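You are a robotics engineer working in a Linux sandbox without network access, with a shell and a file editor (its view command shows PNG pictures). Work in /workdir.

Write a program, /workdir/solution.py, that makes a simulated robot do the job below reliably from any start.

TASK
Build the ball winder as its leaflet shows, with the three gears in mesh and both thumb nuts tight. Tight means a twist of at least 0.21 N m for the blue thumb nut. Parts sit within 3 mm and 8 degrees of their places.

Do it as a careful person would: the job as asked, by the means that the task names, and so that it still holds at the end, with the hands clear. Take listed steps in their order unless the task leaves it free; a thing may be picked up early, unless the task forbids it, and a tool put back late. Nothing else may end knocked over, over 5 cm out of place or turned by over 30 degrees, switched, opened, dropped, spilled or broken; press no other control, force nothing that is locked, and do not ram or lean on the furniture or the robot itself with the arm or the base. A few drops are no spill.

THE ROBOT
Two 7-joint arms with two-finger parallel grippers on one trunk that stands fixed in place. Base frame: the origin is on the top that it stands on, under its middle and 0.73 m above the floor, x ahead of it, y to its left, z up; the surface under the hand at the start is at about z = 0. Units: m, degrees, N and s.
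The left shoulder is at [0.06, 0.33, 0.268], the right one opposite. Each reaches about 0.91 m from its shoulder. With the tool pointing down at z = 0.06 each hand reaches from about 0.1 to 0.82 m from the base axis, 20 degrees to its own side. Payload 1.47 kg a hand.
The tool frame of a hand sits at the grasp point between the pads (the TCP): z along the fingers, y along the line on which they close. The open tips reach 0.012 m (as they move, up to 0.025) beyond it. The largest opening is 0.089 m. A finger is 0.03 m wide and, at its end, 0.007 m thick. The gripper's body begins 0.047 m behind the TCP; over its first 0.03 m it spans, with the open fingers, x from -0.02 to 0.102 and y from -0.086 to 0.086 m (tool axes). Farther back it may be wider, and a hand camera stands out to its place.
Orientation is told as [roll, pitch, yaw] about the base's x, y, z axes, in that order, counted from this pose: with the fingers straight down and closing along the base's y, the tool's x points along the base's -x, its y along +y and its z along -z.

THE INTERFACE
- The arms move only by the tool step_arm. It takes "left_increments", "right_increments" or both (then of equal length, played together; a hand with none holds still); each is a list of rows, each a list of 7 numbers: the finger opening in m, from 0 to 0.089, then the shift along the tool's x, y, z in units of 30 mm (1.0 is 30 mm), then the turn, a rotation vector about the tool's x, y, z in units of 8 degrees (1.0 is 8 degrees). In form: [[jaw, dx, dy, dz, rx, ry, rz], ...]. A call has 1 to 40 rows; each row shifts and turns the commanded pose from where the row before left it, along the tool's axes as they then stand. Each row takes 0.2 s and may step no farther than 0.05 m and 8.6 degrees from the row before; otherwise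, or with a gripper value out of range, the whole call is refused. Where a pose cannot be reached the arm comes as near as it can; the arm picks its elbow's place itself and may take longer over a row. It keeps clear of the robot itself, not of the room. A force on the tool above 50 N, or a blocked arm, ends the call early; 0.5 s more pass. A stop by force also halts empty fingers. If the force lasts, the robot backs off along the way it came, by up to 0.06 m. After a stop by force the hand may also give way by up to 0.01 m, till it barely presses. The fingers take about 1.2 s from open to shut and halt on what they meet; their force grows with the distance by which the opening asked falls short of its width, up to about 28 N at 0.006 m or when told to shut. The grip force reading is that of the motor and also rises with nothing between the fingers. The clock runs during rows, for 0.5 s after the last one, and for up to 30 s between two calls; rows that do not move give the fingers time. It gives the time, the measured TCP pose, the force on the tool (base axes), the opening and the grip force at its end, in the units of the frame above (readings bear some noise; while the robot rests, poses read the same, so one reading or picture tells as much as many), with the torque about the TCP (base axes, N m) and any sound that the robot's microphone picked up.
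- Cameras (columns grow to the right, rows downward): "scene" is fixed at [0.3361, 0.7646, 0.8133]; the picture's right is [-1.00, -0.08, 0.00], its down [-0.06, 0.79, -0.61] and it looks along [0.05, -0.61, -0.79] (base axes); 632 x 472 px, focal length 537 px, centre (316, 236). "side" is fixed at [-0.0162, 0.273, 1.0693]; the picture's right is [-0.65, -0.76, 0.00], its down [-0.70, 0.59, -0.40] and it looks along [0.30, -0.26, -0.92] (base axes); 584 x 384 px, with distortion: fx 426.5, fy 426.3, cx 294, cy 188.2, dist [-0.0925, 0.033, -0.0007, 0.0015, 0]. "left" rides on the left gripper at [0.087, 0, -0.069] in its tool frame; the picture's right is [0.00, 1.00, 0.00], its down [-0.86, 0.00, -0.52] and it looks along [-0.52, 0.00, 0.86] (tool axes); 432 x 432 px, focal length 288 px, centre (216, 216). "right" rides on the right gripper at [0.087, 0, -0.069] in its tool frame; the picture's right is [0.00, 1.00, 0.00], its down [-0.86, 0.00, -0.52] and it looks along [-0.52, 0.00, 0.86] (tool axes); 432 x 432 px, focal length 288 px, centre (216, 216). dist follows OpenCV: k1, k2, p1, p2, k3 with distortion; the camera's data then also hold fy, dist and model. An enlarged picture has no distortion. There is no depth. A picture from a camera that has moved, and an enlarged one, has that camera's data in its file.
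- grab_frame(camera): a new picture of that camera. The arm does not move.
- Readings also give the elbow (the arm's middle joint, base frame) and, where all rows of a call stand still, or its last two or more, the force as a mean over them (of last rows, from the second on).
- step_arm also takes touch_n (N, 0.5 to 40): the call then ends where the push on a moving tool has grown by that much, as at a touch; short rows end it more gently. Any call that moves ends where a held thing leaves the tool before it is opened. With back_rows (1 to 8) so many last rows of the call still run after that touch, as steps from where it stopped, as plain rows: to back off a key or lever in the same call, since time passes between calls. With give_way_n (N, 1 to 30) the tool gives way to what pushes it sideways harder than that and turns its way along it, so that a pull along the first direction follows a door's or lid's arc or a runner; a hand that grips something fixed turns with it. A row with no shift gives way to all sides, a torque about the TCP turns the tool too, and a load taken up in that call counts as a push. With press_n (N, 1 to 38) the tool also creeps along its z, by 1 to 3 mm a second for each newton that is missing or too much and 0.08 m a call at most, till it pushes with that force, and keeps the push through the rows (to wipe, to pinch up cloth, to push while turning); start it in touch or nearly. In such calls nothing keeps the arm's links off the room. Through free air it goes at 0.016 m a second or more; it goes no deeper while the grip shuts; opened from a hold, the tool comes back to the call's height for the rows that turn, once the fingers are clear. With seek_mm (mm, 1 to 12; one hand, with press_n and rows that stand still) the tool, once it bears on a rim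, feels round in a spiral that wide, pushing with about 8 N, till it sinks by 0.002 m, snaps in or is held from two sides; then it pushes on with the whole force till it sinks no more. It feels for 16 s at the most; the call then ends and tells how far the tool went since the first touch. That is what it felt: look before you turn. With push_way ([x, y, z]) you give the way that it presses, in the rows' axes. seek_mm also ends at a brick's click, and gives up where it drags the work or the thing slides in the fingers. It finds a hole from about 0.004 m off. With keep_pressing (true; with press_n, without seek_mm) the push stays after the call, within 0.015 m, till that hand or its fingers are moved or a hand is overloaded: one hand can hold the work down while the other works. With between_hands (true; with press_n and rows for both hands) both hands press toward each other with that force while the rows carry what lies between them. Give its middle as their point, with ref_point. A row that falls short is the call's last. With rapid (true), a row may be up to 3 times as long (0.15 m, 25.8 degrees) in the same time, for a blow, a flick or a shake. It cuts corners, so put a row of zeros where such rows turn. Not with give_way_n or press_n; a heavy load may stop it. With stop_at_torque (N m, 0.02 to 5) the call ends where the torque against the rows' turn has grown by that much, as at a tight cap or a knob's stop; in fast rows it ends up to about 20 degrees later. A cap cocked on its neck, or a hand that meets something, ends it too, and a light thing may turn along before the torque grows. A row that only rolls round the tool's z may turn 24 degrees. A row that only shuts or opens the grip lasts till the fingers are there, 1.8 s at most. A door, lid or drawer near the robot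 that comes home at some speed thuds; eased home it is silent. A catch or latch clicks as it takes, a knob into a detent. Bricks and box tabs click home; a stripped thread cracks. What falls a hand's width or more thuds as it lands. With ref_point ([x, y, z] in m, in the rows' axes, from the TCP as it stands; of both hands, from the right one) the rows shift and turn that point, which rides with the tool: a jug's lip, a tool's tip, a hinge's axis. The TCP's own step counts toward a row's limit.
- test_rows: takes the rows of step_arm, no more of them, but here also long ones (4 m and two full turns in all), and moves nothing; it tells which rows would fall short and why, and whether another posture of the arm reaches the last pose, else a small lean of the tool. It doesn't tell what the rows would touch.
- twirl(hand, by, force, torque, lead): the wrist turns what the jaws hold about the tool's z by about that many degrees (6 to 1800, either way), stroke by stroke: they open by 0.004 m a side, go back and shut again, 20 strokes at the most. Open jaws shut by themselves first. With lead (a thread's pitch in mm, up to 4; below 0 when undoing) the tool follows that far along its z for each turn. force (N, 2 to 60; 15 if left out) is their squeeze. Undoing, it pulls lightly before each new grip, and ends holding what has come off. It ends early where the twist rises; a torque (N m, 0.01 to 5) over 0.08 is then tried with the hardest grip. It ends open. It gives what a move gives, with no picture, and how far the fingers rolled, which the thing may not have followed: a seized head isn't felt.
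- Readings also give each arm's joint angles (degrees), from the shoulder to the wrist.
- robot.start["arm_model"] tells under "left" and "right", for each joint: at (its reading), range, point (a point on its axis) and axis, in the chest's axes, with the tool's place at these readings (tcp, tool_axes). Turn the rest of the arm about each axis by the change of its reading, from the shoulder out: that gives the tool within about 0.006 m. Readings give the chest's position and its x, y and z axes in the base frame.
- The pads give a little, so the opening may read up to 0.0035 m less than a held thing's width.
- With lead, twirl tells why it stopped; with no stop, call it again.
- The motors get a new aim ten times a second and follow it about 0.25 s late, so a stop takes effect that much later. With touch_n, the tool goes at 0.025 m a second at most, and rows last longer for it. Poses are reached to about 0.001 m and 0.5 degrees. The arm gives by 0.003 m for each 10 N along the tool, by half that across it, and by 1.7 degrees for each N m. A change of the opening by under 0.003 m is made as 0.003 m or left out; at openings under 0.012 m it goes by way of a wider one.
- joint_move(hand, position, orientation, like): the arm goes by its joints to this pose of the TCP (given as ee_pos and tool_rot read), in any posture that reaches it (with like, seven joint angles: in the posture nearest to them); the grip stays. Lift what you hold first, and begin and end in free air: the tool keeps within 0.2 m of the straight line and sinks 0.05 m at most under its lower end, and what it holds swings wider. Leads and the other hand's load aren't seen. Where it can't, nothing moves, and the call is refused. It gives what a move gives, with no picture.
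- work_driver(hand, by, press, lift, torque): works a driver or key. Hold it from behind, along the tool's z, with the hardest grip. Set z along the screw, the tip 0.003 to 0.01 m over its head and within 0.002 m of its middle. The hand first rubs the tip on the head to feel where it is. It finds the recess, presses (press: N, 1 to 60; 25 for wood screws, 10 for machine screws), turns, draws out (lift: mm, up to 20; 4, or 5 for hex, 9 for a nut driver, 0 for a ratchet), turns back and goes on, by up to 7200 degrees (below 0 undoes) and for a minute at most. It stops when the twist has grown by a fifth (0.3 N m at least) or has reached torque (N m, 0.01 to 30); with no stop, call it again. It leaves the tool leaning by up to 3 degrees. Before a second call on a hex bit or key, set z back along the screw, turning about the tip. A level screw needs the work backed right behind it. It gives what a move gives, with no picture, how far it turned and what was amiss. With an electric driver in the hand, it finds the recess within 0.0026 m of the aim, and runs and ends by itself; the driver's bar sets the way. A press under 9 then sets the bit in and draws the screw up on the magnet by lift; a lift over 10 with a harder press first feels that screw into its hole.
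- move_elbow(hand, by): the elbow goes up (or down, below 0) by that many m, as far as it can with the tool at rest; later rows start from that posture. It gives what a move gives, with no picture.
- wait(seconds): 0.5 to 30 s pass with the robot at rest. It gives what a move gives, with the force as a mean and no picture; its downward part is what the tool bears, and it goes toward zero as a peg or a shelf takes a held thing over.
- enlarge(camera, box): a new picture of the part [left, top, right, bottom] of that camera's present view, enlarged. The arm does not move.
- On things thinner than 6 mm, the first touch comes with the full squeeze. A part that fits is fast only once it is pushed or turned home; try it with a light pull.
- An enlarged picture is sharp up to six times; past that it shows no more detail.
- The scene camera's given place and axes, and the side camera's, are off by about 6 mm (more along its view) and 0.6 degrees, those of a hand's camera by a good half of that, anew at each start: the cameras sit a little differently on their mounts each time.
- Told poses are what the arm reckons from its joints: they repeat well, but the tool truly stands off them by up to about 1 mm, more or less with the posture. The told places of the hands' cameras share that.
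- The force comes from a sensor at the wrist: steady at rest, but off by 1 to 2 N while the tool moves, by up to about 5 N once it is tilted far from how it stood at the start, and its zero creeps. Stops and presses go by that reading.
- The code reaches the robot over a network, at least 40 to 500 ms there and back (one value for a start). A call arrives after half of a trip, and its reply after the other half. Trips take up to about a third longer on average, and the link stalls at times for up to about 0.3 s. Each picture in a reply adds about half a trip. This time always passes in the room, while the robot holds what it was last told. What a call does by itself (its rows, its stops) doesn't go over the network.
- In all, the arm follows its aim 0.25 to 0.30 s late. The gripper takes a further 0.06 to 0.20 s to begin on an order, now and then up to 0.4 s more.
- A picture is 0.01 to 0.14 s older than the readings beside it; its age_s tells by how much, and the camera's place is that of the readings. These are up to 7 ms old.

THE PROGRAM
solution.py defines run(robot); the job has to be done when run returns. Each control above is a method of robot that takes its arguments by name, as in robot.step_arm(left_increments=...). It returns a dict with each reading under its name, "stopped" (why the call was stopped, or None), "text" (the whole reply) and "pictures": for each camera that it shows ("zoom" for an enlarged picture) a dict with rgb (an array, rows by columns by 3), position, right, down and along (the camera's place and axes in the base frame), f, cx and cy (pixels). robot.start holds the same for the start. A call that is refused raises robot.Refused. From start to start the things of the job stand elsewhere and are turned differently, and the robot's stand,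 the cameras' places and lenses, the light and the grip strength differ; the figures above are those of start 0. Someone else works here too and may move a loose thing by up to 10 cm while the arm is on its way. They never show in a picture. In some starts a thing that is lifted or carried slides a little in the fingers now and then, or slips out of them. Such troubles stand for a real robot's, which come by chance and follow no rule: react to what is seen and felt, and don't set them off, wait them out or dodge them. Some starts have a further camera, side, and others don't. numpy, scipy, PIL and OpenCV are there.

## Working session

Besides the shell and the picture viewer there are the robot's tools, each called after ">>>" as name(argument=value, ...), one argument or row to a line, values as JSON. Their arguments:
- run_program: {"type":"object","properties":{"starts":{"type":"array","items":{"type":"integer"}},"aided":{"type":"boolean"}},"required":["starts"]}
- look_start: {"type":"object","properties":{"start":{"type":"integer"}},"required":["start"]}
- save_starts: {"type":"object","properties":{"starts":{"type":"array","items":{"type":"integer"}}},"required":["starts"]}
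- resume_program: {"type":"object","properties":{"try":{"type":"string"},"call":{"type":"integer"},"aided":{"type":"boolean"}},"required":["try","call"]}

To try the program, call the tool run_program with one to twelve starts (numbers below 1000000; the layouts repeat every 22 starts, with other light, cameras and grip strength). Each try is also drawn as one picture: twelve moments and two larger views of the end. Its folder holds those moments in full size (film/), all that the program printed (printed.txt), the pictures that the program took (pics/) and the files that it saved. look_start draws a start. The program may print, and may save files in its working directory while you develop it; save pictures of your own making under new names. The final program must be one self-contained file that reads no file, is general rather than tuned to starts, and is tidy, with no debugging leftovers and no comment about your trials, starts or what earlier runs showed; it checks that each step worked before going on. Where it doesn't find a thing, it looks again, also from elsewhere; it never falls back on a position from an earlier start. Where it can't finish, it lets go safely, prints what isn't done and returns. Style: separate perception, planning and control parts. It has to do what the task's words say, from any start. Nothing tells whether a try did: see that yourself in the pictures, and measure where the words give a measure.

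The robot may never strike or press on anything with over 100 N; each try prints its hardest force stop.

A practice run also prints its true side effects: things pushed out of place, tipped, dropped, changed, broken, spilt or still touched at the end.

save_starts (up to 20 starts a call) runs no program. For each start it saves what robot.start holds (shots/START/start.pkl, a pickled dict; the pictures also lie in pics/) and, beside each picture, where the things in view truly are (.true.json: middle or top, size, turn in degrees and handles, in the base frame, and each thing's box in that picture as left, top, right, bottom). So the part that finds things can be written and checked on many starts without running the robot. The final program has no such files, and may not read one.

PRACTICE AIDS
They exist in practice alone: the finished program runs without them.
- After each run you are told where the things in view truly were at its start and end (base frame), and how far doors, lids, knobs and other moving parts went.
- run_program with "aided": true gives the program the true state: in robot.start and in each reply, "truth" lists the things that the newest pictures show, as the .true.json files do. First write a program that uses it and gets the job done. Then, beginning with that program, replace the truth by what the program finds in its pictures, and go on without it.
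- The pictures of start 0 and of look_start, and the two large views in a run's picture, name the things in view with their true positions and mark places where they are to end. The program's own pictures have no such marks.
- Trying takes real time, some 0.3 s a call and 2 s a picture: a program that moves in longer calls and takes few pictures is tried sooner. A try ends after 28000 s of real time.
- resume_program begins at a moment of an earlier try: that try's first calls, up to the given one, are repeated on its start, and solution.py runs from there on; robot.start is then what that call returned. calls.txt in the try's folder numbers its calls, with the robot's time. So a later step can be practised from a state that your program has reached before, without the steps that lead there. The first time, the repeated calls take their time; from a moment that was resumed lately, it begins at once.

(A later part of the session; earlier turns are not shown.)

```bash
cd /workdir; sed -n 1,520p solution.py
```

```text
"""Build the ball winder from its kit with the two-arm robot.

The file is laid out in five parts:

  KIT         the shapes of the parts and where they sit on the base
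  PERCEPTION  finding and measuring things in the hand cameras' pictures
  PLANNING    arm kinematics, clearances, choice of grips and viewpoints
  CONTROL     moving the hands, gripping, setting in, screwing
  JOB         the leaflet's steps, each one checked before the next

Lengths are in metres and angles in degrees.  A pose is a 4 x 4 matrix in the
robot's base frame unless its name says otherwise.
"""
import contextlib
import functools
import itertools
import time
from dataclasses import dataclass, field

import cv2
import numpy as np
from scipy.spatial import ConvexHull
from scipy.spatial.distance import cdist
from scipy.spatial.transform import Rotation

MM = 0.001
EX, EY, EZ = np.eye(3)
HANDS = ("left", "right")


def unit(v):
    v = np.asarray(v, float)
    return v / np.maximum(np.linalg.norm(v, axis=-1, keepdims=True), 1e-12)


def rotation(rotvec):
    """Rotation matrix of a rotation vector in radians."""
    return cv2.Rodrigues(np.asarray(rotvec, float))[0]


def rotvec(matrix):
    return Rotation.from_matrix(matrix).as_rotvec()


def turn(axis, degrees):
    return rotation(unit(axis) * np.radians(degrees))


def swing(a, b):
    """The shortest rotation that takes direction a to direction b."""
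    axis = np.cross(unit(a), unit(b))
    if np.linalg.norm(axis) < 1e-9:
        axis = np.cross(a, EX if abs(unit(a)[0]) < 0.9 else EY)
    return turn(axis, angle_between(a, b))


def angle_between(a, b):
    return float(np.degrees(np.arccos(np.clip(unit(a) @ unit(b), -1, 1))))


def heading(v):
    return float(np.degrees(np.arctan2(v[1], v[0])))


def wrap(degrees, period=360.0):
    return (degrees + period / 2) % period - period / 2


def make_pose(position=(0, 0, 0), matrix=np.eye(3)):
    pose = np.eye(4)
    pose[:3, :3], pose[:3, 3] = matrix, position
    return pose


def inverse(pose):
    return make_pose(-pose[:3, :3].T @ pose[:3, 3], pose[:3, :3].T)


def apply(pose, points):
    return np.asarray(points, float) @ pose[:3, :3].T + pose[:3, 3]


def shifted(pose, shift):
    return make_pose(pose[:3, 3] + shift, pose[:3, :3])


def turned(pose, matrix, pivot):
    return make_pose(pivot + matrix @ (pose[:3, 3] - pivot), matrix @ pose[:3, :3])


def spun(pose, degrees):
    """The pose turned about its own z axis."""
    return pose @ make_pose(matrix=turn(EZ, degrees))


def distance(a, b):
    return float(np.linalg.norm(np.asarray(a) - np.asarray(b)))


# =============================================================================
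# KIT
# =============================================================================

def ring(radius, z, count=48):
    a = np.arange(count) * 2 * np.pi / count
    return np.stack([radius * np.cos(a), radius * np.sin(a), np.full(count, z)], 1)


def lathe(*profile, count=48):
    """Corners of a convex turned solid; the profile is (z, radius) pairs in mm."""
    return np.vstack([ring(r, z, count) for z, r in profile]) * MM


def prism(outline, bottom, top):
    """Corners of an upright convex prism; sizes in mm."""
    return np.array([(x, y, z) for x, y in outline for z in (bottom, top)], float) * MM


def box(xs, ys, zs):
    return prism(list(itertools.product(xs, ys)), *zs)


def rounded_box(half_x, half_y, radius, bottom, top):
    arc = [(half_x + radius * (np.cos(a) - 1), half_y + radius * (np.sin(a) - 1))
           for a in np.linspace(0, np.pi / 2, 5)]
    return prism([(i * x, j * y) for x, y in arc for i in (1, -1) for j in (1, -1)], bottom, top)


def circle(radius, z):
    return ring(radius, z) * MM


def mouth(radius):
    """The rim of a bore in a part's underside."""
    return circle(radius, 0)[::-1]


def rectangle(half_x, half_y, z):
    return np.array([(half_x, half_y, z), (-half_x, half_y, z),
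                     (-half_x, -half_y, z), (half_x, -half_y, z)]) * MM


class Shape:
    """A union of convex solids, with the rims of its holes drawn on them.

    Each rim is a closed polygon that runs anticlockwise seen from outside.  Mirrors are
    further solids that show their surroundings, so that their edges may well not be seen.
    """

    def __init__(self, solids, rims=(), spacing=1.5 * MM, mirrors=()):
        self.solids = [np.asarray(s, float) for s in (*solids, *mirrors)]
        hulls = [ConvexHull(s) for s in self.solids]
        planes = [h.equations[np.unique(h.equations.round(5) + 0.0, axis=0, return_index=True)[1]]
                  for h in hulls]
        self.planes = np.vstack(planes)
        self.first_plane = np.cumsum([0] + [len(p) for p in planes[:-1]])
        self.corners = np.vstack(self.solids)
        self.low, self.high = self.corners.min(0), self.corners.max(0)
        self.middle = (self.low + self.high) / 2
        self.reach = np.linalg.norm(self.corners - self.middle, axis=1).max()
        edges = [self._hull_edges(h) for h in hulls] + [self._rim_edges(r) for r in rims]
        self._sample_edges(*(np.concatenate(e) for e in zip(*edges)), spacing)
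        self.plain = np.ones(len(self.points), bool)    # which edge samples are not on a mirror
        if mirrors:
            self.plain = Shape(solids, spacing=1).depth(self.points) > -0.1 * MM

    @staticmethod
    def _hull_edges(hull):
        face, corner = np.nonzero(hull.neighbors > np.arange(len(hull.neighbors))[:, None])
        left, right = hull.equations[face, :3], hull.equations[hull.neighbors[face, corner], :3]
        start = hull.points[hull.simplices[face, (corner + 1) % 3]]
        end = hull.points[hull.simplices[face, (corner + 2) % 3]]
        bent = (left * right).sum(1) < 0.9999
        return start[bent], end[bent], left[bent], right[bent]

    @staticmethod
    def _rim_edges(rim):
        normal = np.tile(unit(np.cross(rim[1] - rim[0], rim[2] - rim[1])), (len(rim), 1))
        return rim, np.roll(rim, -1, axis=0), normal, normal

    def _sample_edges(self, start, end, left, right, spacing):
        length = np.linalg.norm(end - start, axis=1)
        count = np.ceil(length / spacing + 0.0137).astype(int)
        edge = np.repeat(np.arange(len(count)), count)
        along = (np.concatenate([np.arange(n) for n in count]) + 0.5) / count[edge]
        points = start[edge] + along[:, None] * (end - start)[edge]
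        left, right = left[edge], right[edge]
        bend = (left * right).sum(1)
        is_rim = bend > 0.99999
        buried = np.zeros(len(points), bool)
        for out, into in ((left, right), (right, left)):
            slide = unit(out - into * bend[:, None])
            buried |= self.depth(points + 0.1 * MM * slide - 0.002 * MM * into) > 0
            buried |= self.depth(points - 0.1 * MM * slide + 0.002 * MM * into) > 0
        keep = is_rim | ~buried
        self.points, self.left, self.right = points[keep], left[keep], right[keep]
        self.tangents = unit(end - start)[edge][keep]
        self.lengths = (length / count)[edge][keep]
        self.on_rim, self.sharp = is_rim[keep], (is_rim | (bend < np.cos(np.radians(25))))[keep]

    def depth(self, points):
        """How far inside the shape each point lies; below zero outside."""
        heights = points @ self.planes[:, :3].T + self.planes[:, 3]
        return -np.maximum.reduceat(heights, self.first_plane, axis=1).min(1)

    def may_hide(self, eye, centre, radius):
        """A quick test of whether the shape can stand between the eye and a ball."""
        shares = np.linspace(0, 1, 40)
        sight = eye + shares[:, None] * (centre - eye)
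        return bool((self.depth(sight) > -radius * shares - distance(eye, centre) / 78).any())

    def crossings(self, eye, points, margin):
        """Whether the shape lies before, and whether behind, each point seen from the eye."""
        normals = self.planes[:, :3].T.astype(np.float32)
        room = -(eye @ normals + self.planes[:, 3] - margin).astype(np.float32)
        rate = (points - eye).astype(np.float32) @ normals
        at = room / np.where(np.abs(rate) < 1e-12, 1e-12, rate)
        enter = np.maximum.reduceat(np.where(rate < 0, at, 0), self.first_plane, axis=1)
        leave = np.minimum.reduceat(np.where(rate < 0, 9, at), self.first_plane, axis=1)
        hit = enter < leave
        return (hit & (enter < 1)).any(1), (hit & (leave > 1)).any(1)

    def visible_edges(self, eye):
        """The edge samples seen from the eye, and for each whether it is on the outline."""
        sight = eye - self.points
        left, right = (self.left * sight).sum(1) > 0, (self.right * sight).sum(1) > 0
        index = np.flatnonzero((left != right) | (left & right & self.sharp))
        before, behind = self.crossings(eye, self.points[index], -0.04 * MM)
        outline = (left != right)[index] & ~behind
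        return index[~before], outline[~before]


@dataclass
class Block:
    """A box, or a cylinder about its z axis, that the robot has to keep clear of."""
    pose: np.ndarray
    half: tuple
    round: bool = False
    padding: float = 0.0

    def at(self, pose, padding=0.0):
        return Block(pose @ self.pose, self.half, self.round, self.padding + padding)


def slab(xs, ys, zs):
    """A box between these limits in mm."""
    limits = np.array([xs, ys, zs]) * MM
    return Block(make_pose(limits.mean(1)), tuple(np.ptp(limits, axis=1) / 2))


def drum(radius, bottom, top, x=0.0, y=0.0):
    """An upright cylinder; sizes in mm."""
    centre = np.array([x, y, (bottom + top) / 2]) * MM
    return Block(make_pose(centre), (radius * MM, radius * MM, (top - bottom) / 2 * MM), True)


def moved(corners, x=0.0, y=0.0, z=0.0):
    return corners + np.array([x, y, z]) * MM


def toothed_disc(teeth):
    """A gear's body: module 4, 12 mm thick, with a tooth on its x axis."""
    pitch = 2.0 * teeth
    flank = [(pitch - 6.5, 2.9), (pitch - 4.45, 2.91), (pitch - 0.4, 2.58), (pitch + 3.3, 0.95)]
    tooth = prism(flank + [(x, -y) for x, y in flank], 0.4, 12)
    return ([lathe((0.4, pitch - 4.45), (12, pitch - 4.45))]
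            + [tooth @ turn(EZ, 360 * k / teeth).T for k in range(teeth)])


def annulus(*profile, count=32):
    """A ring with a convex section of (z, radius) pairs in mm, as a chain of convex pieces."""
    section = np.array([(radius, 0, z) for z, radius in profile]) * MM
    return [np.vstack([section @ turn(EZ, 360 * (k + end) / count).T for end in (0, 1)]) for k in range(count)]


def wire_eye(z, radius, wire):
    """An upright ring of round wire."""
    section = [(wire * np.sin(a), radius + wire * np.cos(a)) for a in np.arange(16) * np.pi / 8]
    return [moved(piece @ turn(EX, 90).T, z=z) for piece in annulus(*section, count=12)]


@dataclass(frozen=True)
class Hold:
    """A stretch of a part's z axis where the fingers may close on it; sizes in mm."""
    bottom: float
    top: float
    width: float
    azimuths: tuple = tuple(range(0, 360, 15))   # of the tool's x axis; the pads close across it
    cost: float = 0.0
    spare: bool = False     # whether it is only for when no other will do


@dataclass(eq=False)
class Kind:
    """A sort of part.  Its z axis points up its bore or tenon, from the end that goes on first."""
    name: str
    count: int
    colour: str
    shape: Shape
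    blocks: list
    holds: list
    rests: tuple            # tilts of its z axis at which it can come to rest, likeliest first
    period: float = 0.0     # it looks the same after this turn about z; 0 if it is round
    teeth: int = 0
    marker: Shape = None    # the piece of a gear that tells one tooth from the next
    body: Shape = None      # what has the part's colour, if it also has steel pieces
    perches: tuple = (0.0,)     # heights in mm above the ground at which it may be kept
    stands: bool = True     # whether it can safely be stood on the mat
    contrast: float = 1.0   # how well its edges show against the mat
    guises: tuple = ()      # kinds of the same name: the part in a position that changes its looks

    def __post_init__(self):
        self.body = self.body or self.shape

    @property
    def lies(self):
        """The tilts at which it lies on its side."""
        return [tilt for tilt in self.rests if 35 < tilt < 110 and not self.teeth]


SLANT = 25.0
PIN_ON_HEAD = make_pose([0, 0, 56 * MM], turn(EY, SLANT))
PIN_ON_CRANK = make_pose([-41 * MM, 0, 12 * MM])
SQUARE = (0, 90, 180, 270)

BUSH = Kind("brass bush", 3, "brass",
            Shape([lathe((0, 12.4), (0.6, 13), (3.4, 13), (4, 12.4)),
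                   lathe((4, 7), (29.4, 7), (30, 6.4))], [circle(4.2, 30), mouth(4.9)]),
            [drum(13, 0, 4), drum(7, 4, 30)], [Hold(5, 29.4, 14), Hold(0, 4, 26, spare=True)], (0, 24, 102, 180))
CRANK_PIN = moved(lathe((12, 3), (50.8, 3), (52, 1.8)), -41)
CRANK_GEAR = Kind("crank gear", 1, "red",
                  Shape(toothed_disc(28) + [lathe((12, 16), (24.8, 16)), CRANK_PIN], [circle(7.3, 24.8)]),
                  [drum(59.4, 0, 12), drum(16, 12, 25), drum(3, 12, 52, x=-41)],
                  [Hold(12, 24.8, 32)], (0, 8, 160), 360, 28, Shape([CRANK_PIN]))
IDLER = Kind("idler gear", 1, "white",
             Shape(toothed_disc(14) + [lathe((12, 14), (24.8, 14))], [circle(7.3, 24.8)]),
             [drum(31.4, 0, 12), drum(14, 12, 25)],
             [Hold(12, 24.8, 28), Hold(0, 12, 61.5, tuple(np.arange(14) * 360 / 14), cost=8)],
             (0, 15, 180, 90), 360 / 14, 14)
SQUARE_HUB = np.vstack([box((-12, 12), (-12, 12), (12, 26.2)), rectangle(10.5, 10.5, 27.7)])
SPOOL_GEAR = Kind("spool gear", 1, "black",
                  Shape(toothed_disc(12) + [SQUARE_HUB], [circle(7.25, 27.7)]),
                  [drum(27.4, 0, 12), slab((-12, 12), (-12, 12), (12, 28))],
                  [Hold(12, 26.2, 24, SQUARE), Hold(0, 12, 53.2, tuple(range(15, 360, 30)), cost=8)],
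                  (0, 17, 180, 90), 90, 12, Shape([SQUARE_HUB]))
WASHER_RING = annulus((0, 12.4), (0.6, 13), (2.4, 13), (3, 12.4), (3, 5.05), (2.25, 4.3), (0.75, 4.3), (0, 5.05))
EDGEWISE = make_pose([0, 1.5 * MM, 13 * MM], turn(EX, 90))
WASHER_CREST = [apply(EDGEWISE, piece) for piece in annulus((0, 12.3), (0.6, 13), (2.4, 13), (3, 12.3))[3:13]]
WASHER_ON_EDGE = Kind("washer", 2, "steel",
                      Shape(WASHER_CREST, mirrors=[apply(EDGEWISE, piece) for piece in WASHER_RING]),
                      [drum(13, 0, 3).at(EDGEWISE)], [], (0, 20, 35), 180, body=Shape(WASHER_CREST), stands=False)
WASHER = Kind("washer", 2, "steel", Shape(WASHER_RING), [drum(13, 0, 3)],
              [Hold(-5, 3, 26), Hold(1, 7, 26, cost=3), Hold(-7, 6, 26, spare=True)], (0, 20),
              perches=(8.0, 0.0), guises=(WASHER_ON_EDGE,))
NUT = Kind("thumb nut", 2, "blue",
           Shape([lathe((0, 8.6), (5.8, 8.6)), lathe((5.8, 14.5), (19.3, 14.5), (20.6, 12.5), (21.5, 9))],
                 [mouth(4.6)]),
           [drum(9, 0, 6), drum(15, 6, 21.5)], [Hold(3, 19.3, 29)], (0, 20, 42, 90, 180), contrast=0.9)
CRANK_GRIP = Kind("crank grip", 1, "brown",
                  Shape([lathe((0, 7.9), (12.5, 7.9)), lathe((12.5, 11), (50, 11), (55, 7))], [mouth(4)]),
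                  [drum(8, 0, 12.5), drum(11, 12.5, 55)], [Hold(12.5, 50, 22)], (0, 90))
HEAD_BLOCK = np.vstack([rectangle(18.9, 18.9, 0.3),
                        apply(PIN_ON_HEAD, rectangle(18.9 / np.cos(np.radians(SLANT)), 18.9, 0))])
HEAD = Kind("spool head", 1, "wood",
            Shape([HEAD_BLOCK, apply(PIN_ON_HEAD, lathe((-1, 4), (56.2, 4), (57.7, 2.5)))]),
            [slab((-19, 19), (-19, 19), (0, 50)), slab((-21, 21), (-19, 19), (-14, 0)).at(PIN_ON_HEAD),
             drum(4, 0, 58).at(PIN_ON_HEAD)],
            [Hold(0, 56, 38, (0, 180)), Hold(0, 47, 38, (90, 270))], (0, 15, 90), 360,
            body=Shape([HEAD_BLOCK]))
DISC = Kind("spool disc", 1, "red",
            Shape([lathe((0, 40), (4.2, 40), count=64), lathe((4.2, 11), (19.6, 11))], [circle(4.25, 19.6)]),
            [drum(40, 0, 4.5), drum(11, 4.5, 20)], [Hold(4.5, 19.6, 22), Hold(-4, 8, 80, cost=8)], (0, 11, 152, 180))
SPOOL = Kind("winding spool", 1, "cream",
             Shape([lathe((0, 16.05), (40.5, 16.05), (71.8, 14.6), (77, 11))], [mouth(5)]),
             [drum(16, 0, 77)], [Hold(0, 44, 32)], (0, 90, 180))
GUIDE_FOOT = rounded_box(8, 6, 1, 15, 44.8)
GUIDE = Kind("yarn guide", 1, "black",
             Shape([box((-6, 6), (-4, 4), (0, 15)), GUIDE_FOOT] + wire_eye(128, 8, 1.3),
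                   mirrors=[lathe((44.8, 2), (120, 2), count=12)]),
             [slab((-6, 6), (-4, 4), (0, 15)), slab((-8, 8), (-6, 6), (15, 45)),
              drum(2, 45, 120), slab((-10, 10), (-2, 2), (118, 138))],
             [Hold(15, 44, 16, (90, 270)), Hold(15, 44, 12, (0, 180), 0.5),
              Hold(47, 95, 4, tuple(range(0, 360, 30)), 3, spare=True)], (0, 90), 180,
             body=Shape([GUIDE_FOOT]), perches=(2.0,))
GUIDE_STAND = Kind("guide's stand", 1, "wood", Shape([box((-13.8, 13.8), (-11.8, 11.8), (-2, 14.5))]),
                   [slab((-14, 14), (-12, 12), (-2, 15))], [], (0,), 180)
POST_BODY = [lathe((15, 8), (18.3, 8), (22.9, 5.7)), lathe((22.9, 5.7), (35, 5.7)),
             lathe((35, 5.7), (39, 8), (49, 8), (51, 6))]
POST = Kind("tension post", 2, "green", Shape([lathe((0, 3.2), (0.8, 4), (15, 4))] + POST_BODY),
            [drum(4, 0, 15), drum(8, 15, 51)], [Hold(36, 49, 16)], (0, 90, 180),
            body=Shape(POST_BODY), stands=False, contrast=0.8)
STAND = Kind("wooden stand", 2, "wood",
             Shape([box((-11.7, 11.7), (-11.7, 11.7), (0, 16.8))], [circle(4.6, 16.8)]),
             [slab((-12, 12), (-12, 12), (0, 17))], [], (0,), 90)
KINDS = (CRANK_GEAR, DISC, IDLER, SPOOL_GEAR, WASHER, NUT, BUSH, HEAD, SPOOL, CRANK_GRIP, POST, STAND, GUIDE)

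# The base's frame: the middle of the board's top, y along the board toward the crank.
CRANK_AXLE, IDLER_AXLE, SPOOL_AXLE = (10.05, 71.85, 46.4), (10.05, -12.9, 46.4), (10.05, -65.7, 29.2)
AXLES = (CRANK_AXLE, IDLER_AXLE, SPOOL_AXLE)    # x, y and height in mm
POST_HOLES, GUIDE_HOLE = ((-52, -40), (-52, -82)), (-46, -126)
CLEATS = ([((70.5 * side, 78.4 * side), (-87.2, 87.2), (-20, -12.8)) for side in (1, -1)]
          + [((-42.1, 42.1), (145.5 * side, 153.4 * side), (-20, -12.8)) for side in (1, -1)])
AXLES_SHAPE = Shape([moved(lathe((0, 3.95), (top - 1, 3.95), (top, 2.95)), x, y) for x, y, top in AXLES])
BASE_SHAPE = Shape(
    [box((-69.9, 69.9), (-144.9, 144.9), (-19.5, 0))] + [box(*cleat) for cleat in CLEATS] + AXLES_SHAPE.solids,
    [moved(circle(4.4, 0), *hole) for hole in POST_HOLES] + [moved(rectangle(4.4, 6.4, 0), *GUIDE_HOLE)],
    spacing=3 * MM)
BASE_BLOCKS = ([slab((-70, 70), (-145, 145), (-20, 0))] + [slab(*cleat) for cleat in CLEATS]
               + [drum(4, 0, top, x, y) for x, y, top in AXLES])
TABLE_LEVEL, MAT_LEVEL, BOARD_LEVEL = 0.0, 9.3 * MM, 29.2 * MM

# How widely each material's tint scatters, and its colours from shade to full light.
MATERIALS = {
    "mat": (0.018, (54, 80, 74), (85, 127, 120), (110, 162, 154)),
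    "table": (0.016, (110, 90, 60), (209, 184, 139), (248, 232, 182), (255, 255, 212)),
    "board": (0.016, (177, 152, 106), (236, 217, 161), (255, 255, 205)),
    "wood": (0.035, (78, 58, 30), (135, 101, 56), (215, 168, 104)),
    "cream": (0.022, (81, 78, 60), (200, 188, 154), (250, 244, 206), (255, 255, 252)),
    "white": (0.022, (70, 71, 60), (180, 176, 158), (246, 246, 230), (255, 255, 255)),
    "steel": (0.025, (120, 116, 108), (190, 190, 184), (255, 255, 255)),
    "black": (0.04, (15, 16, 14), (46, 46, 42), (84, 83, 78)),
    "brown": (0.04, (36, 27, 18), (70, 51, 34), (132, 96, 71)),
    "red": (0.035, (90, 48, 24), (158, 94, 59), (207, 135, 95)),
    "brass": (0.07, (58, 42, 3), (123, 90, 21), (240, 215, 120)),
    "green": (0.055, (30, 56, 37), (59, 95, 63), (108, 155, 112)),
    "blue": (0.04, (24, 42, 53), (62, 97, 129), (103, 136, 168)),
}
GLOSSY = ("brass", "green", "blue", "black")
BACKDROPS = (("mat",), ("table",), ("mat", "table", "board"))

# What stands round the base, in the base's frame.
LEAFLET_SHAPE = Shape([np.array([(x, y, z) for y in (-211, 211)
                                 for x, z in ((220, -20), (373, 245), (420, -20))]) * MM], spacing=50 * MM)
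GROUND_BLOCKS = [slab((-160, 425), (-430, 430), (-60, -19.9)), slab((-1000, 1000), (-1000, 1000), (-200, -29.2))]
ROOM_BLOCKS = [slab((425, 1000), (-1000, 1000), (-200, 2000)),
               slab((-1000, 1000), (-1500, -610), (-200, 2000)),
               Block(make_pose([0.383, 0, 0.0625], turn(EY, 30)), (0.1, 0.212, 0.156))]
MAT_AREA = ((-0.16, 0.425), (-0.43, 0.43))
BOARD_AREA = ((-0.07, 0.07), (-0.145, 0.145))
BENCH_AREA = ((-0.33, 0.42), (-0.585, 0.66))


def beyond(area, base, points):
    """How far each point lies outside a rectangle of the base's frame; below zero inside."""
    local = apply(inverse(base), points)[..., :2]
    return np.max(np.abs(local - np.mean(area, 1)) - np.ptp(area, 1) / 2, -1)


def ground_level(base, points):
    return np.select([beyond(BOARD_AREA, base, points) < 0, beyond(MAT_AREA, base, points) < 0],
                     [BOARD_LEVEL, MAT_LEVEL], TABLE_LEVEL)


# =============================================================================
# PERCEPTION
# =============================================================================

CAMERA_IN_TOOL = make_pose([0.087, 0, -0.069],
                           np.array([[0, 1, 0], unit([-0.8556, 0, -0.5177]),
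                                     unit([-0.5177, 0, 0.8556])]).T)
TINTS = np.array([[1, -1, 0], [0, -0.8, 0.8], [0.053, 0.053, 0.053]], np.float32)
EDGE_COLOURS = np.array([[0.2, 0.35, 0.15], [0.9, -0.9, 0], [0.4, 0.4, -0.8]], np.float32)


def tints(rgb):
    """Colours as two ratios, which hardly depend on the light, and a weakly weighted brightness."""
    return np.log(np.asarray(rgb, np.float32) + 8) @ TINTS.T


@functools.cache
def colour_odds(material):
    """How likely the material is to show each colour of a 64 x 64 x 64 table."""
    scatter, *shades = MATERIALS[material]
    shades = tints(shades)
    colours = tints(np.indices((64, 64, 64)).reshape(3, -1).T * 4 + 1.5)
    misses = []
    for start, run in zip(shades, np.diff(shades, axis=0)):
        share = np.clip((colours - start) @ run / (run @ run), 0, 1)
        misses.append(((colours - start - share[:, None] * run) ** 2).sum(1))
    volume = scatter ** 2 * (distance(shades[0], shades[-1]) + 2.7 * scatter)
    return (1 + np.min(misses, axis=0) / (2 * scatter) ** 2) ** -3 / volume


@functools.cache
def likeness_table(material):
    """From 0 to 1: how much each colour speaks for the material, before each of the BACKDROPS."""
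    own = colour_odds(material) + 0.09 * colour_odds("steel") * (material in GLOSSY)
    others = np.max([colour_odds(m) for m in MATERIALS if m != material and m not in BACKDROPS[-1]], axis=0)
    rivals = [0.12 * others + sum(colour_odds(m) for m in grounds if m != material) for grounds in BACKDROPS]
    return np.array([own / (own + rival) for rival in rivals], np.float32)


@dataclass
class Optics:
    """One camera's pose in the tool's frame and its colour gains, and the base's pose once that is known."""
    mount: np.ndarray
    gains: np.ndarray = field(default_factory=lambda: np.ones(3))
    base: np.ndarray = None

    def balance_on_mat(self, views):
        """Set the colour gains so that the mat shows its usual tint."""
        pixels = np.vstack([view.rgb[(view.backdrop == 0) & ~view.hidden][::7] for view in views])
        cast = np.median(tints(pixels), 0) - tints(MATERIALS["mat"][2])
        self.gains = np.exp(np.linalg.solve(TINTS, -cast * [1, 1, 0]))


def told_pose(picture):
    """The pose of the camera that took a picture, as the robot tells it."""
    axes = np.array([picture["right"], picture["down"], picture["along"]], float).T
    return make_pose(picture["position"], Rotation.from_matrix(axes).as_matrix())


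class View:
    """A hand camera's picture, placed by the reading of the tool's pose, so that both share one frame.

    The screens are (shape, pose) pairs of things that stand in the camera's way.
    """

    def __init__(self, picture, optics, tool, screens):
        self.picture, self.optics, self.tool = picture, optics, tool
```

```bash
cd /workdir; sed -n 2480,2880p solution.py
```

```text
BASE_VIEWS = ((0.27, 0, 0), (0.26, -60, 35), (0.26, 60, 35), (0.27, 0, 50))     # reach, yaw, tilt
SURVEY_VIEWS = ([(-0.055, y, 0) for y in (0.09, 0.27, 0.44)]                    # x and y from the base, tilt
                + [(0.155, y, 18) for y in (0.44, 0.27, 0.09)])


def try_travel(hand, postures):
    """Go to the first of some postures that can be reached.  Returns whether one could."""
    for posture in postures:
        try:
            hand.travel(posture)
            return True
        except Trouble:
            if hand.load:
                raise
    return False


def look_from(hand, tool):
    space = hand.airspace()
    return (space.obstacles.clearance(hand.cloud, tool) > 2 * MM
            and try_travel(hand, space.postures(tool, hand.joints)[0][:20:8]))


def find_bearings(hand):
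    """Find the base, and calibrate the hand's camera on it.  Returns the pictures taken."""
    optics = hand.optics
    for x, y in ((0.36, 0.1), (0.33, -0.05), (0.4, 0.3), (0.45, 0.0)):
        if not look_from(hand, camera_over([x, y * hand.side, 0], 0.45, 0, 0)):
            continue
        views = [hand.picture()]
        optics.base = find_base(views[0])
        if optics.base is None:
            continue
        if hand.bench.base is None:
            hand.bench.base = optics.base
        features = apply(optics.base, np.array([(*POST_HOLES[0], 0), (*GUIDE_HOLE, 0), IDLER_AXLE, SPOOL_AXLE]) * MM)
        for reach, yaw, tilt in BASE_VIEWS:
            if look_from(hand, camera_over(apply(optics.base, [0.005, -0.01, 0.011]), reach, yaw * hand.side, tilt)):
                views += [hand.picture(), hand.close_up(features, 20 * MM)]
        if len(views) >= 7 and calibrate(optics, views):
            return [view.renewed() for view in views if view.f == views[0].f]
    raise Trouble(f"the {hand.name} camera does not find the base")


def survey(hand, shift=(0.0, 0.0)):
    """Pictures of this hand's half of the bench."""
    views = []
    for x, y, tilt in SURVEY_VIEWS:
        target = hand.optics.base[:3, 3] * [1, 1, 0] + [x + shift[0], (y + shift[1]) * hand.side, 0]
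        if look_from(hand, camera_over(target, 0.33, 0, tilt)):
            views.append(hand.picture())
    return views


def look_around(hand, target, size, count, views=(), without=(), close=True):
    """Add pictures of a place from new sides."""
    views = list(views)
    for _ in range(count):
        postures = viewpoints(hand.space(*without), hand.joints, hand.cloud, target, size, [v.eye for v in views])
        if try_travel(hand, postures[:3]):
            views.append(hand.close_up(target[None], size + 8 * MM) if close else hand.picture())
    return views


def stood_flat(hand, kind, pose):
    """The pose made exactly upright on the ground, or None if it is far from that."""
    around = pose[:3, 3] + 4 * MM * np.array([EX, -EX, EY, -EY])
    grounds = ground_level(hand.bench.base, around) + hand.optics.base[2, 3] - BOARD_LEVEL
    level = min(np.add.outer(grounds, np.array(kind.perches) * MM).ravel(), key=lambda z: abs(z - pose[2, 3]))
    if angle_between(pose[:3, 2], EZ) > 6 or abs(level - pose[2, 3]) > 2.5 * MM:
        return None
    upright = turned(pose, swing(pose[:3, 2], EZ), apply(pose, kind.shape.middle))
    return shifted(upright, (level - upright[2, 3]) * EZ)


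def remeasure(hand, part, views):
    """Fit a loose part anew, as the last of the views shows it.  Returns whether it is where it was thought."""
    kind, screens = part.kind, hand.bench.screens(part)
    found, doubt = settle(kind, part.pose, views, screens, spread(3, 1.5, 3, 5)), spread(0.5, 0.5, 0.7, 1)
    uprights = [stood_flat(hand, kind, pose) for pose in (found.pose, part.pose)]
    for upright in [pose for pose in uprights if pose is not None][:len(kind.perches)]:
        flat = settle(kind, upright, views, screens, spread(3, 0.4, 0.01, 5))
        sunk = np.clip((upright - found.pose)[2, 3] / MM, 0, 3)
        if flat.support > found.support - 0.06 - 0.04 * sunk:
            found, doubt = flat, spread(1, 0.1, 0.01, 2)
    last = settle(kind, found.pose, views[-1:], screens, doubt, 1)
    sure = min(found.support / 0.5, last.support / 0.42) > kind.contrast and min(found.score, last.score) > FAIR_SCORE
    if sure:
        part.pose = last.pose
    return sure


def right_way_up(hand, part, found, views):
    """A sighting of a round part or that of its upended twin: the one whose holes show and that does not sink in."""
    def merit(sighting):
        corners = apply(sighting.pose, kind.shape.corners) + (bench.base - hand.optics.base)[2, 3] * EZ
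        sunk = -Obstacles(bench.blocks(part)).distances(corners).min()
        holes = hole_evidence(kind.shape, sighting.pose, views, screens)
        return sighting.score * (1 + 0.3 * holes - 0.06 * max(sunk / MM - 1.5, 0))

    kind, bench, screens = part.kind, hand.bench, hand.bench.screens(part)
    upended = found.pose @ turned(np.eye(4), turn(EX, 180), kind.shape.middle)
    return max(found, settle(kind, upended, views, screens, spread(4, 4, 8, 10), 5), key=merit)


def study(hand, part, views=(), least=FAIR_SCORE):
    """Measure a loose part from several sides.  Returns whether it was seen, with at least this score."""
    kind, screens = part.kind, hand.bench.screens(part)
    views = look_around(hand, part.middle, kind.shape.reach, 3 - len(views), views, [part])
    if len(views) < 2:
        return False
    found = settle_turned(kind, part.pose, views, screens, spread(4, 4, 8, 10), 3)
    if max(view.likeness(kind.colour).mean() for view in views) > 0.02:
        for tilts, enough in ((kind.rests, 0.6), (range(10, 180, 20), GOOD_SCORE)):
            if found.score < enough:
                other = locate(kind, part.middle, 12 * MM, views, screens, hand.bench.ground, tilts)
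                found = max(found, other, key=lambda sighting: sighting.score)
    if not kind.period and kind is not WASHER:
        found = right_way_up(hand, part, found, views)
    if found.score < least or found.support < 0.45 * kind.contrast:
        return False
    part.pose, part.views = found.pose, views
    return True


def measure_load(hand):
    """Find how the part now sits in the fingers.  Returns whether the picture showed that."""
    load, kind = hand.load, hand.load.part.kind
    view = hand.close_up(apply(hand.held, kind.shape.corners), 10 * MM)
    pose = fit_in_hand(kind, view, load.in_hand, tip_reach(load.width) - 8 * MM, hand.bench.screens())
    if pose is not None:
        load.in_hand = inverse(view.tool) @ pose
    return pose is not None


def sight_base(hand, place):
    """How the base, with all that is fitted, seems moved at a place, from where the hand now stands."""
    bench, view = hand.bench, hand.picture()
    screens = [(hand.load.part.kind.shape, hand.held)] + [part.piece for part in bench.in_state("loose")]
    fit = Fit(BASE_SHAPE, bench.base, [view], spread(1, 0.7, 0.01, 0.1), screens, frame=make_pose(place),
              riders=[part.piece for part in bench.in_state("fitted")], wobble=0)
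    fit.refine(2, 1.5, 1, 0.7, 0.5)
    return fit.motion if fit.support > 0.3 else np.eye(4)


def sight_mate(hand, mate, motion):
    """Note how a fitted part has turned on its axle.  Returns how it seems moved, given how the base does."""
    view = hand.close_up(mate.outline)
    screens = hand.bench.screens(mate) + [(hand.load.part.kind.shape, hand.held)]
    fit = Fit(mate.kind.shape, motion @ mate.pose, [view], spread(0.6, 0.4, 0.7, 4), screens,
              frame=motion @ mate.pose, wobble=0)
    fit.search(spread(0.9, 0, 0, 7)).refine(1, 1, 0.7, 0.5)
    if fit.support < 0.45 or fit.seen < 40 * MM:
        return motion
    mate.pose = spun(mate.pose, np.degrees(fit.values[5]))
    return fit.pose @ inverse(mate.pose)


def check_seated(hand, part, step):
    """Look at a part that has been set in, and note how it is turned.  Returns whether it sits right."""
    kind, screens = part.kind, hand.bench.screens(part)
    bias = hand.optics.base @ inverse(hand.bench.base)      # of all that this hand's camera measures
    views = [hand.close_up(part.outline)]
    for _ in range(3):
        found = settle_turned(kind, bias @ part.pose, views, screens, spread(1, 1, 1.5, 5), 1.5)
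        pose = step.seated(part.pose, inverse(bias) @ found.pose)
        if found.support > (0.5 if found.score > 0.1 else 0.65) and pose is not None:
            part.pose = pose
            return True
        if len(views) < 3:
            views = look_around(hand, part.middle, kind.shape.reach, 1, views, [part])
    return False


def find_on_seat(hand, kind, seat):
    """A part that is caught on its seat's pin or in its hole, at whatever height and however cocked, or None."""
    def best_of(guesses):
        return max((settle_turned(kind, guess, views, screens, spread(1.5, 1.5, 4, 8), 2) for guess in guesses),
                   key=lambda sighting: sighting.score)

    screens = hand.bench.screens()
    views = look_around(hand, apply(seat.poses[0], kind.shape.middle), kind.shape.reach + seat.entry / 2, 3)
    found = best_of(shifted(seat.poses[0], height * seat.axis) for height in np.arange(0, seat.entry + 3 * MM, 3 * MM))
    for _ in range(2):
        if found.support < 0.65:
            found = best_of(turned(found.pose, turn(turn(EZ, angle) @ EX, 12), found.pose[:3, 3])
                            for angle in range(0, 360, 60))
    return Part(kind, found.pose, views=views) if found.score > FAIR_SCORE and found.support > 0.55 else None


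THREAD_PITCH = 1.25     # mm
TIGHT = 0.3             # N m; well over the 0.21 that is asked for
STUCK = 7.0             # N; far more than any one part weighs


def paces(*stretches):
    """Row lengths for stretches of (length, longest row), at most 40 in all."""
    steps = []
    for length, pace in stretches:
        if length > 0.05 * MM:
            count = int(np.ceil(length / pace))
            steps += [length / count] * count
    return steps[:40]


def close_on(hand, transfer):
    """From the high pose of a transfer: close in on its part, measure it once more and grip it."""
    part, visit = transfer.part, transfer.pick
    kind, views = part.kind, part.views
    part.views, part.doubtful = [], True
    hand.glide(visit.near)
    if not remeasure(hand, part, views + [hand.close_up(part.outline)]):
        raise Trouble(f"the {kind.name} does not lie as it did")
    contact = part.pose @ transfer.in_part
    near = contact @ inverse(visit.contact) @ visit.near
    hand.glide(near)
    way = (contact - hand.aim)[:3, 3]
    hand.feel(way, paces((np.linalg.norm(way), 4 * MM)), 6)
    arrived = hand.miss(contact) < 2.5 * MM
    if arrived:
        if part.outline[:, 2].max() < hand.bench.ground(part.middle) + 8.5 * MM:
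            hand.feel(-EZ, paces((6 * MM, 0.5 * MM)), 3)    # so thin a part is pinched off the very ground
        hand.set_jaw(SHUT)
    if not (arrived and max(transfer.width - 4.5 * MM, MM) < hand.opening < transfer.width + 2 * MM):
        hand.set_jaw(transfer.width + JAW_PLAY)
        hand.glide(near)
        raise Trouble(f"the fingers did not close on the {kind.name}")


def take(hand, transfer):
    """From the high pose of a transfer: grip its part and lift it to travelling height."""
    part, kind = transfer.part, transfer.part.kind
    with hand.venture(transfer.pick.contact):
        close_on(hand, transfer)
    if part.outline[:, 2].min() > hand.bench.ground(part.middle) + 5 * MM and kind is WASHER:
        hand.bench.perches.append(slab((-9, 9), (-9, 9), (-8, 0)).at(part.pose))
    part.state = "held"
    hand.load = Load(part, centred(inverse(hand.tool) @ part.pose), transfer.width)
    if kind is NUT and hand.bench.over_axle(part.middle):
        unscrew(hand)
    lift(hand, transfer.pick.lift, np.linalg.norm(transfer.pick.lift))
    measure_load(hand)
    hand.rise()


def lift(hand, direction, height):
    """Draw the load away from where it stands, or let go of it if it holds fast there."""
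    if height > MM and hand.feel(direction, paces((height, 5 * MM)), STUCK):
        part = hand.load.part
        let_go(hand, hand.held, "loose")
        raise Trouble(f"the {part.kind.name} holds fast")


def push_free(hand, part, shove):
    """Move a part that cannot be gripped where it lies.  It has to be looked for afterwards."""
    hand.set_jaw(SHUT)
    hand.travel(shove.posture)
    hand.glide(shove.start)
    hand.bench.lose(part, part.middle + shove.way)
    hand.feel(shove.approach, paces((9 * MM, MM)), 5)
    if shove.approach[2] < 0:
        down = (hand.aim[:3, :3].T @ shove.approach).tolist()
        hand.step([hand.aim] * 5 + hand.line_to(shifted(hand.aim, shove.way), 0.015), press_n=4, push_way=down)
        hand.aim = hand.tool
    else:
        hand.feel(shove.way, paces((np.linalg.norm(shove.way), 4 * MM)), 12)
    hand.glide(shifted(hand.aim, -5 * MM * shove.approach), within=4 * MM)
    hand.rise()


def carry_to(hand, seat):
    """Bring the load to a little way above a seat.  Returns the pose that it is to have there."""
    visit = hand.visit(seat)
    if visit is None:
        raise Trouble(f"there is no way to set the {hand.load.part.kind.name} down as it is held")
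    with hand.venture(visit.contact):
        hand.travel(visit.posture)
        hand.glide(visit.near)
    return visit.part_pose


def aim_at(hand, step, pose):
    """Where the load has to go, as the hand's camera sees it from here, given about where that is."""
    bench, kind = hand.bench, step.kind
    motion = sight_base(hand, pose[:3, 3])
    mate, near = step.mate(bench), hand.aim
    if mate:
        aside = near @ make_pose([-kind.shape.high[0] * bool(step.host), 0, 0])
        if hand.space().obstacles.clearance(hand.cloud, between([near, aside])) > 3 * MM:
            hand.glide(aside)
        seen = sight_mate(hand, mate, motion)
        motion = seen if step.host else motion
        pose = nearest(step.seat(bench).poses, pose)
        hand.glide(near)
    if not measure_load(hand):
        hand.rise()
        if not measure_load(hand):
            raise Trouble(f"the camera does not show how the {kind.name} is held")
        hand.glide(near)
    goal = motion @ pose
    if not kind.period:
        goal = make_pose(goal[:3, 3], swing(hand.held[:3, 2], goal[:3, 2]) @ hand.held[:3, :3])
    return goal


def height_over(hand, goal):
    return float((hand.held - goal)[:3, 3] @ goal[:3, 2])


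def slide_on(hand, goal, entry, home, seek):
    """Set the load on its pin or into its hole and slide it down.  Returns whether it got to a height."""
    axis, part = goal[:3, 2], hand.load.part
    hand.glide(shifted(goal, (entry + 3 * MM) * axis) @ inverse(hand.load.in_hand), 0.04)
    beyond_seat = 0 if part.kind is WASHER else 2 * MM
    hand.feel(-axis, paces((6 * MM, MM), (entry - 7 * MM, 3 * MM), (4 * MM + beyond_seat, MM)), 6)
    if height_over(hand, goal) > home:
        hand.press(-axis, 8, seek_mm=seek)
    if home < height_over(hand, goal) < entry - 4.5 * MM:
        hand.press(-axis, 20)
    measure_load(hand)
    return height_over(hand, goal) < home + 0.7 * MM


def true_up(hand, step):
    """Swing the load round its axle, with what it sits on, till they face the way that the leaflet shows."""
    bench = hand.bench
    pointer = hand.held if step.kind.period else step.mate(bench).pose
    degrees = wrap(FACING - heading((inverse(bench.base) @ pointer)[:3, 0]))
    if abs(degrees) > 1:
        matrix, pivot = turn(EZ, degrees), apply(bench.base, np.array(step.axle) * MM)
        hand.step(hand.line_to(turned(hand.aim, matrix, pivot), 0.01, 10), touch_n=15)
        for part in bench.in_state("fitted"):
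            if distance(part.pose[:2, 3], pivot[:2]) < 45 * MM:
                part.pose = turned(part.pose, matrix, pivot)


def let_go(hand, pose, state):
    """Open the fingers, with the part at this pose, and draw them back and up."""
    load, tool = hand.load, hand.aim
    hand.set_jaw(load.width + JAW_PLAY)
    hand.load, load.part.pose, load.part.state = None, pose, state
    hand.glide(withdrawal(load.part.kind, pose, tool, load.width), 0.06, 4 * MM)
    hand.rise()


def screw_down(hand, goal):
    """Turn a nut that stands on its thread till it is tight.  Returns whether it got so."""
    load, axis = hand.load, goal[:3, 2]
    for _ in range(7):
        hand.jaw = load.width + JAW_PLAY
        stopped = hand.move("twirl", None, hand=hand.name, by=900, lead=THREAD_PITCH, torque=TIGHT)
        height = height_over(hand, goal)
        if stopped and "torque asked" in stopped:
            return True
        if stopped and "nothing" in stopped or height < -3 * MM:
            break
        upright = make_pose(goal[:3, 3] + max(height, 0) * axis, swing(hand.held[:3, 2], axis) @ hand.held[:3, :3])
        hand.glide(upright @ inverse(load.in_hand), 0.02)
    return False


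def unscrew(hand):
    """Undo the nut between the fingers till it has come off its thread."""
    load = hand.load
    for _ in range(5):
        hand.jaw = load.width + JAW_PLAY
        stopped = hand.move("twirl", None, hand=hand.name, by=-900, lead=-THREAD_PITCH, torque=3 * TIGHT)
        if stopped and "come off" in stopped:
            hand.jaw = SHUT
            return
    let_go(hand, hand.held, "loose")
    raise Trouble("the thumb nut does not come off")


def set_in(hand, step):
    """Carry the load to its seat, fit it there and let go."""
    part, kind = hand.load.part, step.kind
    for seek in (2, 3, 4):
        seat = step.seat(hand.bench)
        pose = carry_to(hand, seat)
        goal = aim_at(hand, step, pose)
        if slide_on(hand, goal, seat.entry, step.home * MM, seek):
            if step.axle:
                true_up(hand, step)
            done = kind is not NUT or screw_down(hand, goal)
            let_go(hand, step.home_pose(hand.bench, goal), "fitted")
            if done and check_seated(hand, part, step):
                return
            hand.bench.lose(part, part.middle)
            raise Dropped(f"the {kind.name} does not sit right")
        lift(hand, seat.axis, seat.entry + 12 * MM - height_over(hand, goal))
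        hand.rise()
    raise Trouble(f"the {kind.name} does not go on")


def set_down(hand, seat):
    """Lay the load down on the ground at a seat."""
    part, pose = hand.load.part, carry_to(hand, seat)
    measure_load(hand)
    hand.glide(shifted(pose, 26 * MM * EZ) @ inverse(hand.load.in_hand), 0.05)
```

```bash
cd /workdir; sed -n 2880,3125p solution.py
```

```text
    hand.glide(shifted(pose, 26 * MM * EZ) @ inverse(hand.load.in_hand), 0.05)
    fall = apply(pose, part.kind.shape.corners)[:, 2].min() - MAT_LEVEL
    hand.feel(-EZ, paces((20 * MM, 2 * MM), (fall + 10 * MM, MM)), 3)
    let_go(hand, make_pose([*hand.held[:2, 3], pose[2, 3] - fall], pose[:3, :3]), "loose")


# =============================================================================
# JOB
# =============================================================================

class Job:
    """Works through the leaflet."""
    PATIENCE = 16       # attempts at one step

    def __init__(self, robot):
        self.rig = Rig(robot)
        self.bench, self.hands = self.rig.bench, self.rig.hands
        self.shoves = []
        self.setbacks = []      # the names of the hands that have failed at the present step, once for each time

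    def free_hand(self, name):
        """The hand of this name, with the other one out of its way."""
        self.hands[name].other.park()
        return self.hands[name]

    def hand_near(self, place):
        return self.free_hand("left" if place[1] > 0 else "right")

    def spaces(self, part):
        return {name: hand.space(part) for name, hand in self.hands.items()}

    def get_ready(self):
        for hand in self.hands.values():
            hand.park()
        views = []
        for name in HANDS:
            hand = self.free_hand(name)
            views += find_bearings(hand) + survey(hand)
        self.bench.base = hand.optics.base
        self.bench.take_stock(views)
        for kind in self.bench.missing():
            self.search(kind, views)

    # ---- parts that are not where they were

    def outlooks(self, kind):
        """More and more pictures: first round where a part of this kind was last, then all over the bench."""
        place = self.bench.traces.get(kind.name)
        if place is not None:
            place = np.append(place[:2], MAT_LEVEL)
            hand = self.hand_near(place)
            yield look_around(hand, place, 0.03, 3, close=False)
            for angle in range(0, 360, 120):
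                aside = place + turn(EZ, angle) @ EX * 0.11
                yield look_around(hand, aside, 0.03, 2, close=False)
        for shift in ((0, 0), (-0.06, -0.09), (0.05, 0.09)):
            for name in HANDS:
                yield survey(self.free_hand(name), shift)

    def search(self, kind, views=()):
        """Look for a missing part till it is found.  Returns whether it was."""
        views, mirages = list(views), []
        for more in itertools.chain([[]], self.outlooks(kind)):
            views += more
            for guise in (kind, *kind.guises) if len(views) > 1 else ():
                for sighting in self.bench.candidates(guise, views)[:2]:
                    part = Part(guise, sighting.pose)
                    scores = [score for other, score in mirages
                              if other.kind is guise and distance(other.middle, part.middle) < 0.02]
                    if sighting.score > max(scores, default=0.12) + 0.03:
                        if study(self.hand_near(part.middle), part, least=FAIR_SCORE if guise is kind else GOOD_SCORE):
                            self.bench.add(part)
                            return True
                        mirages.append((part, sighting.score))
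        return False

    def still_there(self, hand, part):
        """From above a part, check on it and on its neighbours.  Returns whether the plan for it holds."""
        bench, wide = self.bench, hand.picture()
        gone = [other for other in bench.in_state("loose")
                if distance(other.middle, part.middle) < 0.18 and bench.gone_from(wide, other)]
        if not gone:
            views = [hand.close_up(part.outline)] if wide.inside(wide.project(part.outline)).all() else []
            doubtful = part.doubtful or part.tilt > 2 and not part.views
            before, part.doubtful = part.pose, False
            if not doubtful and not views:
                return True
            if not doubtful and remeasure(hand, part, part.views + views):
                part.views = part.views[-3:] + views
                return distance(before[:3, 3], part.pose[:3, 3]) < 5 * MM
            if study(hand, part, views):
                return False
        for other in gone or [part]:
            bench.lose(other, other.middle)
        for other in gone:
            self.search(other.kind)
        return False

    # ---- one step

    def plan(self, step):
        """The best transfer of a part to the step's seat or, failing that, toward it."""
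        bench, seat = self.bench, step.seat(self.bench)
        steepest = 0 if step.kind is NUT else 180
        parts = bench.of_kind(step.kind, "loose")
        on_seat = [part for part in parts if distance(part.middle[:2], seat.poses[0][:2, 3]) < 20 * MM]
        errands = [Errand(self.spaces(part), part) for part in on_seat or parts]
        fewest = min(map(self.setbacks.count, HANDS))
        handicaps = {name: 2 * (self.setbacks.count(name) - fewest) for name in HANDS}
        for limit, fine in ((EASY, False), (NEVER, False), (NEVER, True)):
            for errand in errands:
                errand.begin_search(limit, fine, handicaps)
            transfers = [transfer for errand in errands if (transfer := errand.to(seat, steepest))]
            if transfers:
                return min(transfers, key=lambda transfer: transfer.cost), True
            for errand in errands:
                if transfer := errand.by_way_of(free_spots(bench, errand.part), seat, steepest):
                    return transfer, False
        for errand in errands:
            self.make_room(errand.part)
        raise Trouble(f"there is no way to take the {step.kind.name}")

    def make_room(self, part):
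        """Look anew at a part that cannot be taken and at its neighbours; the next time, shove it into the open."""
        for hand in self.hands.values():
            hand.barred.clear()
        neighbours = [other for other in self.bench.in_state("loose") if other is not part and not part.hemmed
                      and cdist(other.outline, part.outline).min() < 0.04]
        for other in [part] + neighbours:
            if not study(self.hand_near(other.middle), other):
                self.bench.lose(other, other.middle)
                self.search(other.kind)
        if part.hemmed and part in self.bench.parts and (shove := plan_shove(self.spaces(part), part, self.shoves)):
            self.shoves.append(shove)
            push_free(self.free_hand(shove.hand), part, shove)
        part.hemmed = True

    def already_in_place(self, step):
        """Whether a part that got away has ended up right on the step's seat."""
        for part in self.bench.of_kind(step.kind, "loose") if step.kind is not NUT else ():
            pose = step.seated(step.home_pose(self.bench, part.pose), part.pose)
            if pose is not None and part.views:
                part.pose, part.state = pose, "fitted"
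                return True
        return False

    def attempt(self, step):
        """Get on with a step.  Returns whether it is done."""
        if self.bench.in_state("held"):
            raise Trouble("a hand is not free")
        if step.kind in self.bench.missing():
            self.search(step.kind)
        if not self.bench.of_kind(step.kind, "loose"):
            raise Impasse(f"the {step.kind.name} is nowhere to be seen")
        if self.already_in_place(step):
            return True
        transfer, direct = self.plan(step)
        try:
            return self.convey(transfer, step if direct else None)
        except Trouble:
            self.setbacks.append(transfer.hand)
            raise

    def convey(self, transfer, step):
        """Take a part up and fit it as the step says or, with no step, lay it down.  Returns whether it is fitted."""
        hand = self.free_hand(transfer.hand)
        with hand.venture(transfer.pick.contact):
            hand.travel(transfer.pick.posture)
        hand.set_jaw(transfer.width + JAW_PLAY)
        if not self.still_there(hand, transfer.part):
            return False
        take(hand, transfer)
        if step:
            set_in(hand, step)
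        else:
            transfer.part.stopovers.append(transfer.seat.poses[0])
            set_down(hand, transfer.seat)
        return step is not None

    def lay_aside(self, hand):
        """Put down what a hand holds, in a free spot."""
        load = hand.load
        kind, spots = load.part.kind, free_spots(self.bench, load.part, 6)
        seats = (standing_seats(kind, spots[:3])
                 + [seat for tilt in kind.lies for seat in resting_seats(kind, spots[:3], tilt)]
                 + [seat_as_held(kind, spot, load.in_hand, load.width) for spot in spots])
        seat = next(filter(hand.visit, seats), None)
        if seat is None:
            raise Trouble(f"there is no room to put the {kind.name} down")
        set_down(hand, seat)

    def recover(self):
        """Leave both hands empty and up in the air."""
        for hand in self.hands.values():
            for attempt in range(4):
                try:
                    if attempt % 2:
                        hand.step_aside()
                    hand.rise()
                    if hand.load:
                        self.lay_aside(hand)
                    break
                except Trouble:
                    continue

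    def check_seat(self, step):
        """After a part was lost over its seat, look whether it is caught there."""
        bench, kind = self.bench, step.kind
        home, place = step.home_pose(bench, np.eye(4)), bench.traces[kind.name]
        if distance(place[:2], home[:2, 3]) < 0.06:
            if part := find_on_seat(self.hand_near(place), kind, Seat([home], step.entry * MM, home[:3, 2])):
                bench.add(part)

    def carry_out(self, step):
        last, self.setbacks = "it was not got into place", []
        for _ in range(self.PATIENCE):
            try:
                if self.attempt(step):
                    return
            except Trouble as trouble:
                last = str(trouble)
                self.recover()
                if isinstance(trouble, Dropped):
                    self.check_seat(step)
        raise Impasse(last)

    def stand_back(self):
        self.recover()
        for hand in self.hands.values():
            try:
                hand.park()
            except Trouble as trouble:
                print(f"The {hand.name} arm is not parked: {trouble}")


def run(robot):
    job, done = Job(robot), 0
    try:
        job.get_ready()
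        for step in STEPS:
            job.carry_out(step)
            done += 1
        print("The ball winder is built.")
    except Exception as reason:     # whatever it is, the hands still have to let go
        print(f"Stopped: {reason}.  Not done: {', '.join(step.title for step in STEPS[done:])}.")
    job.stand_back()
```

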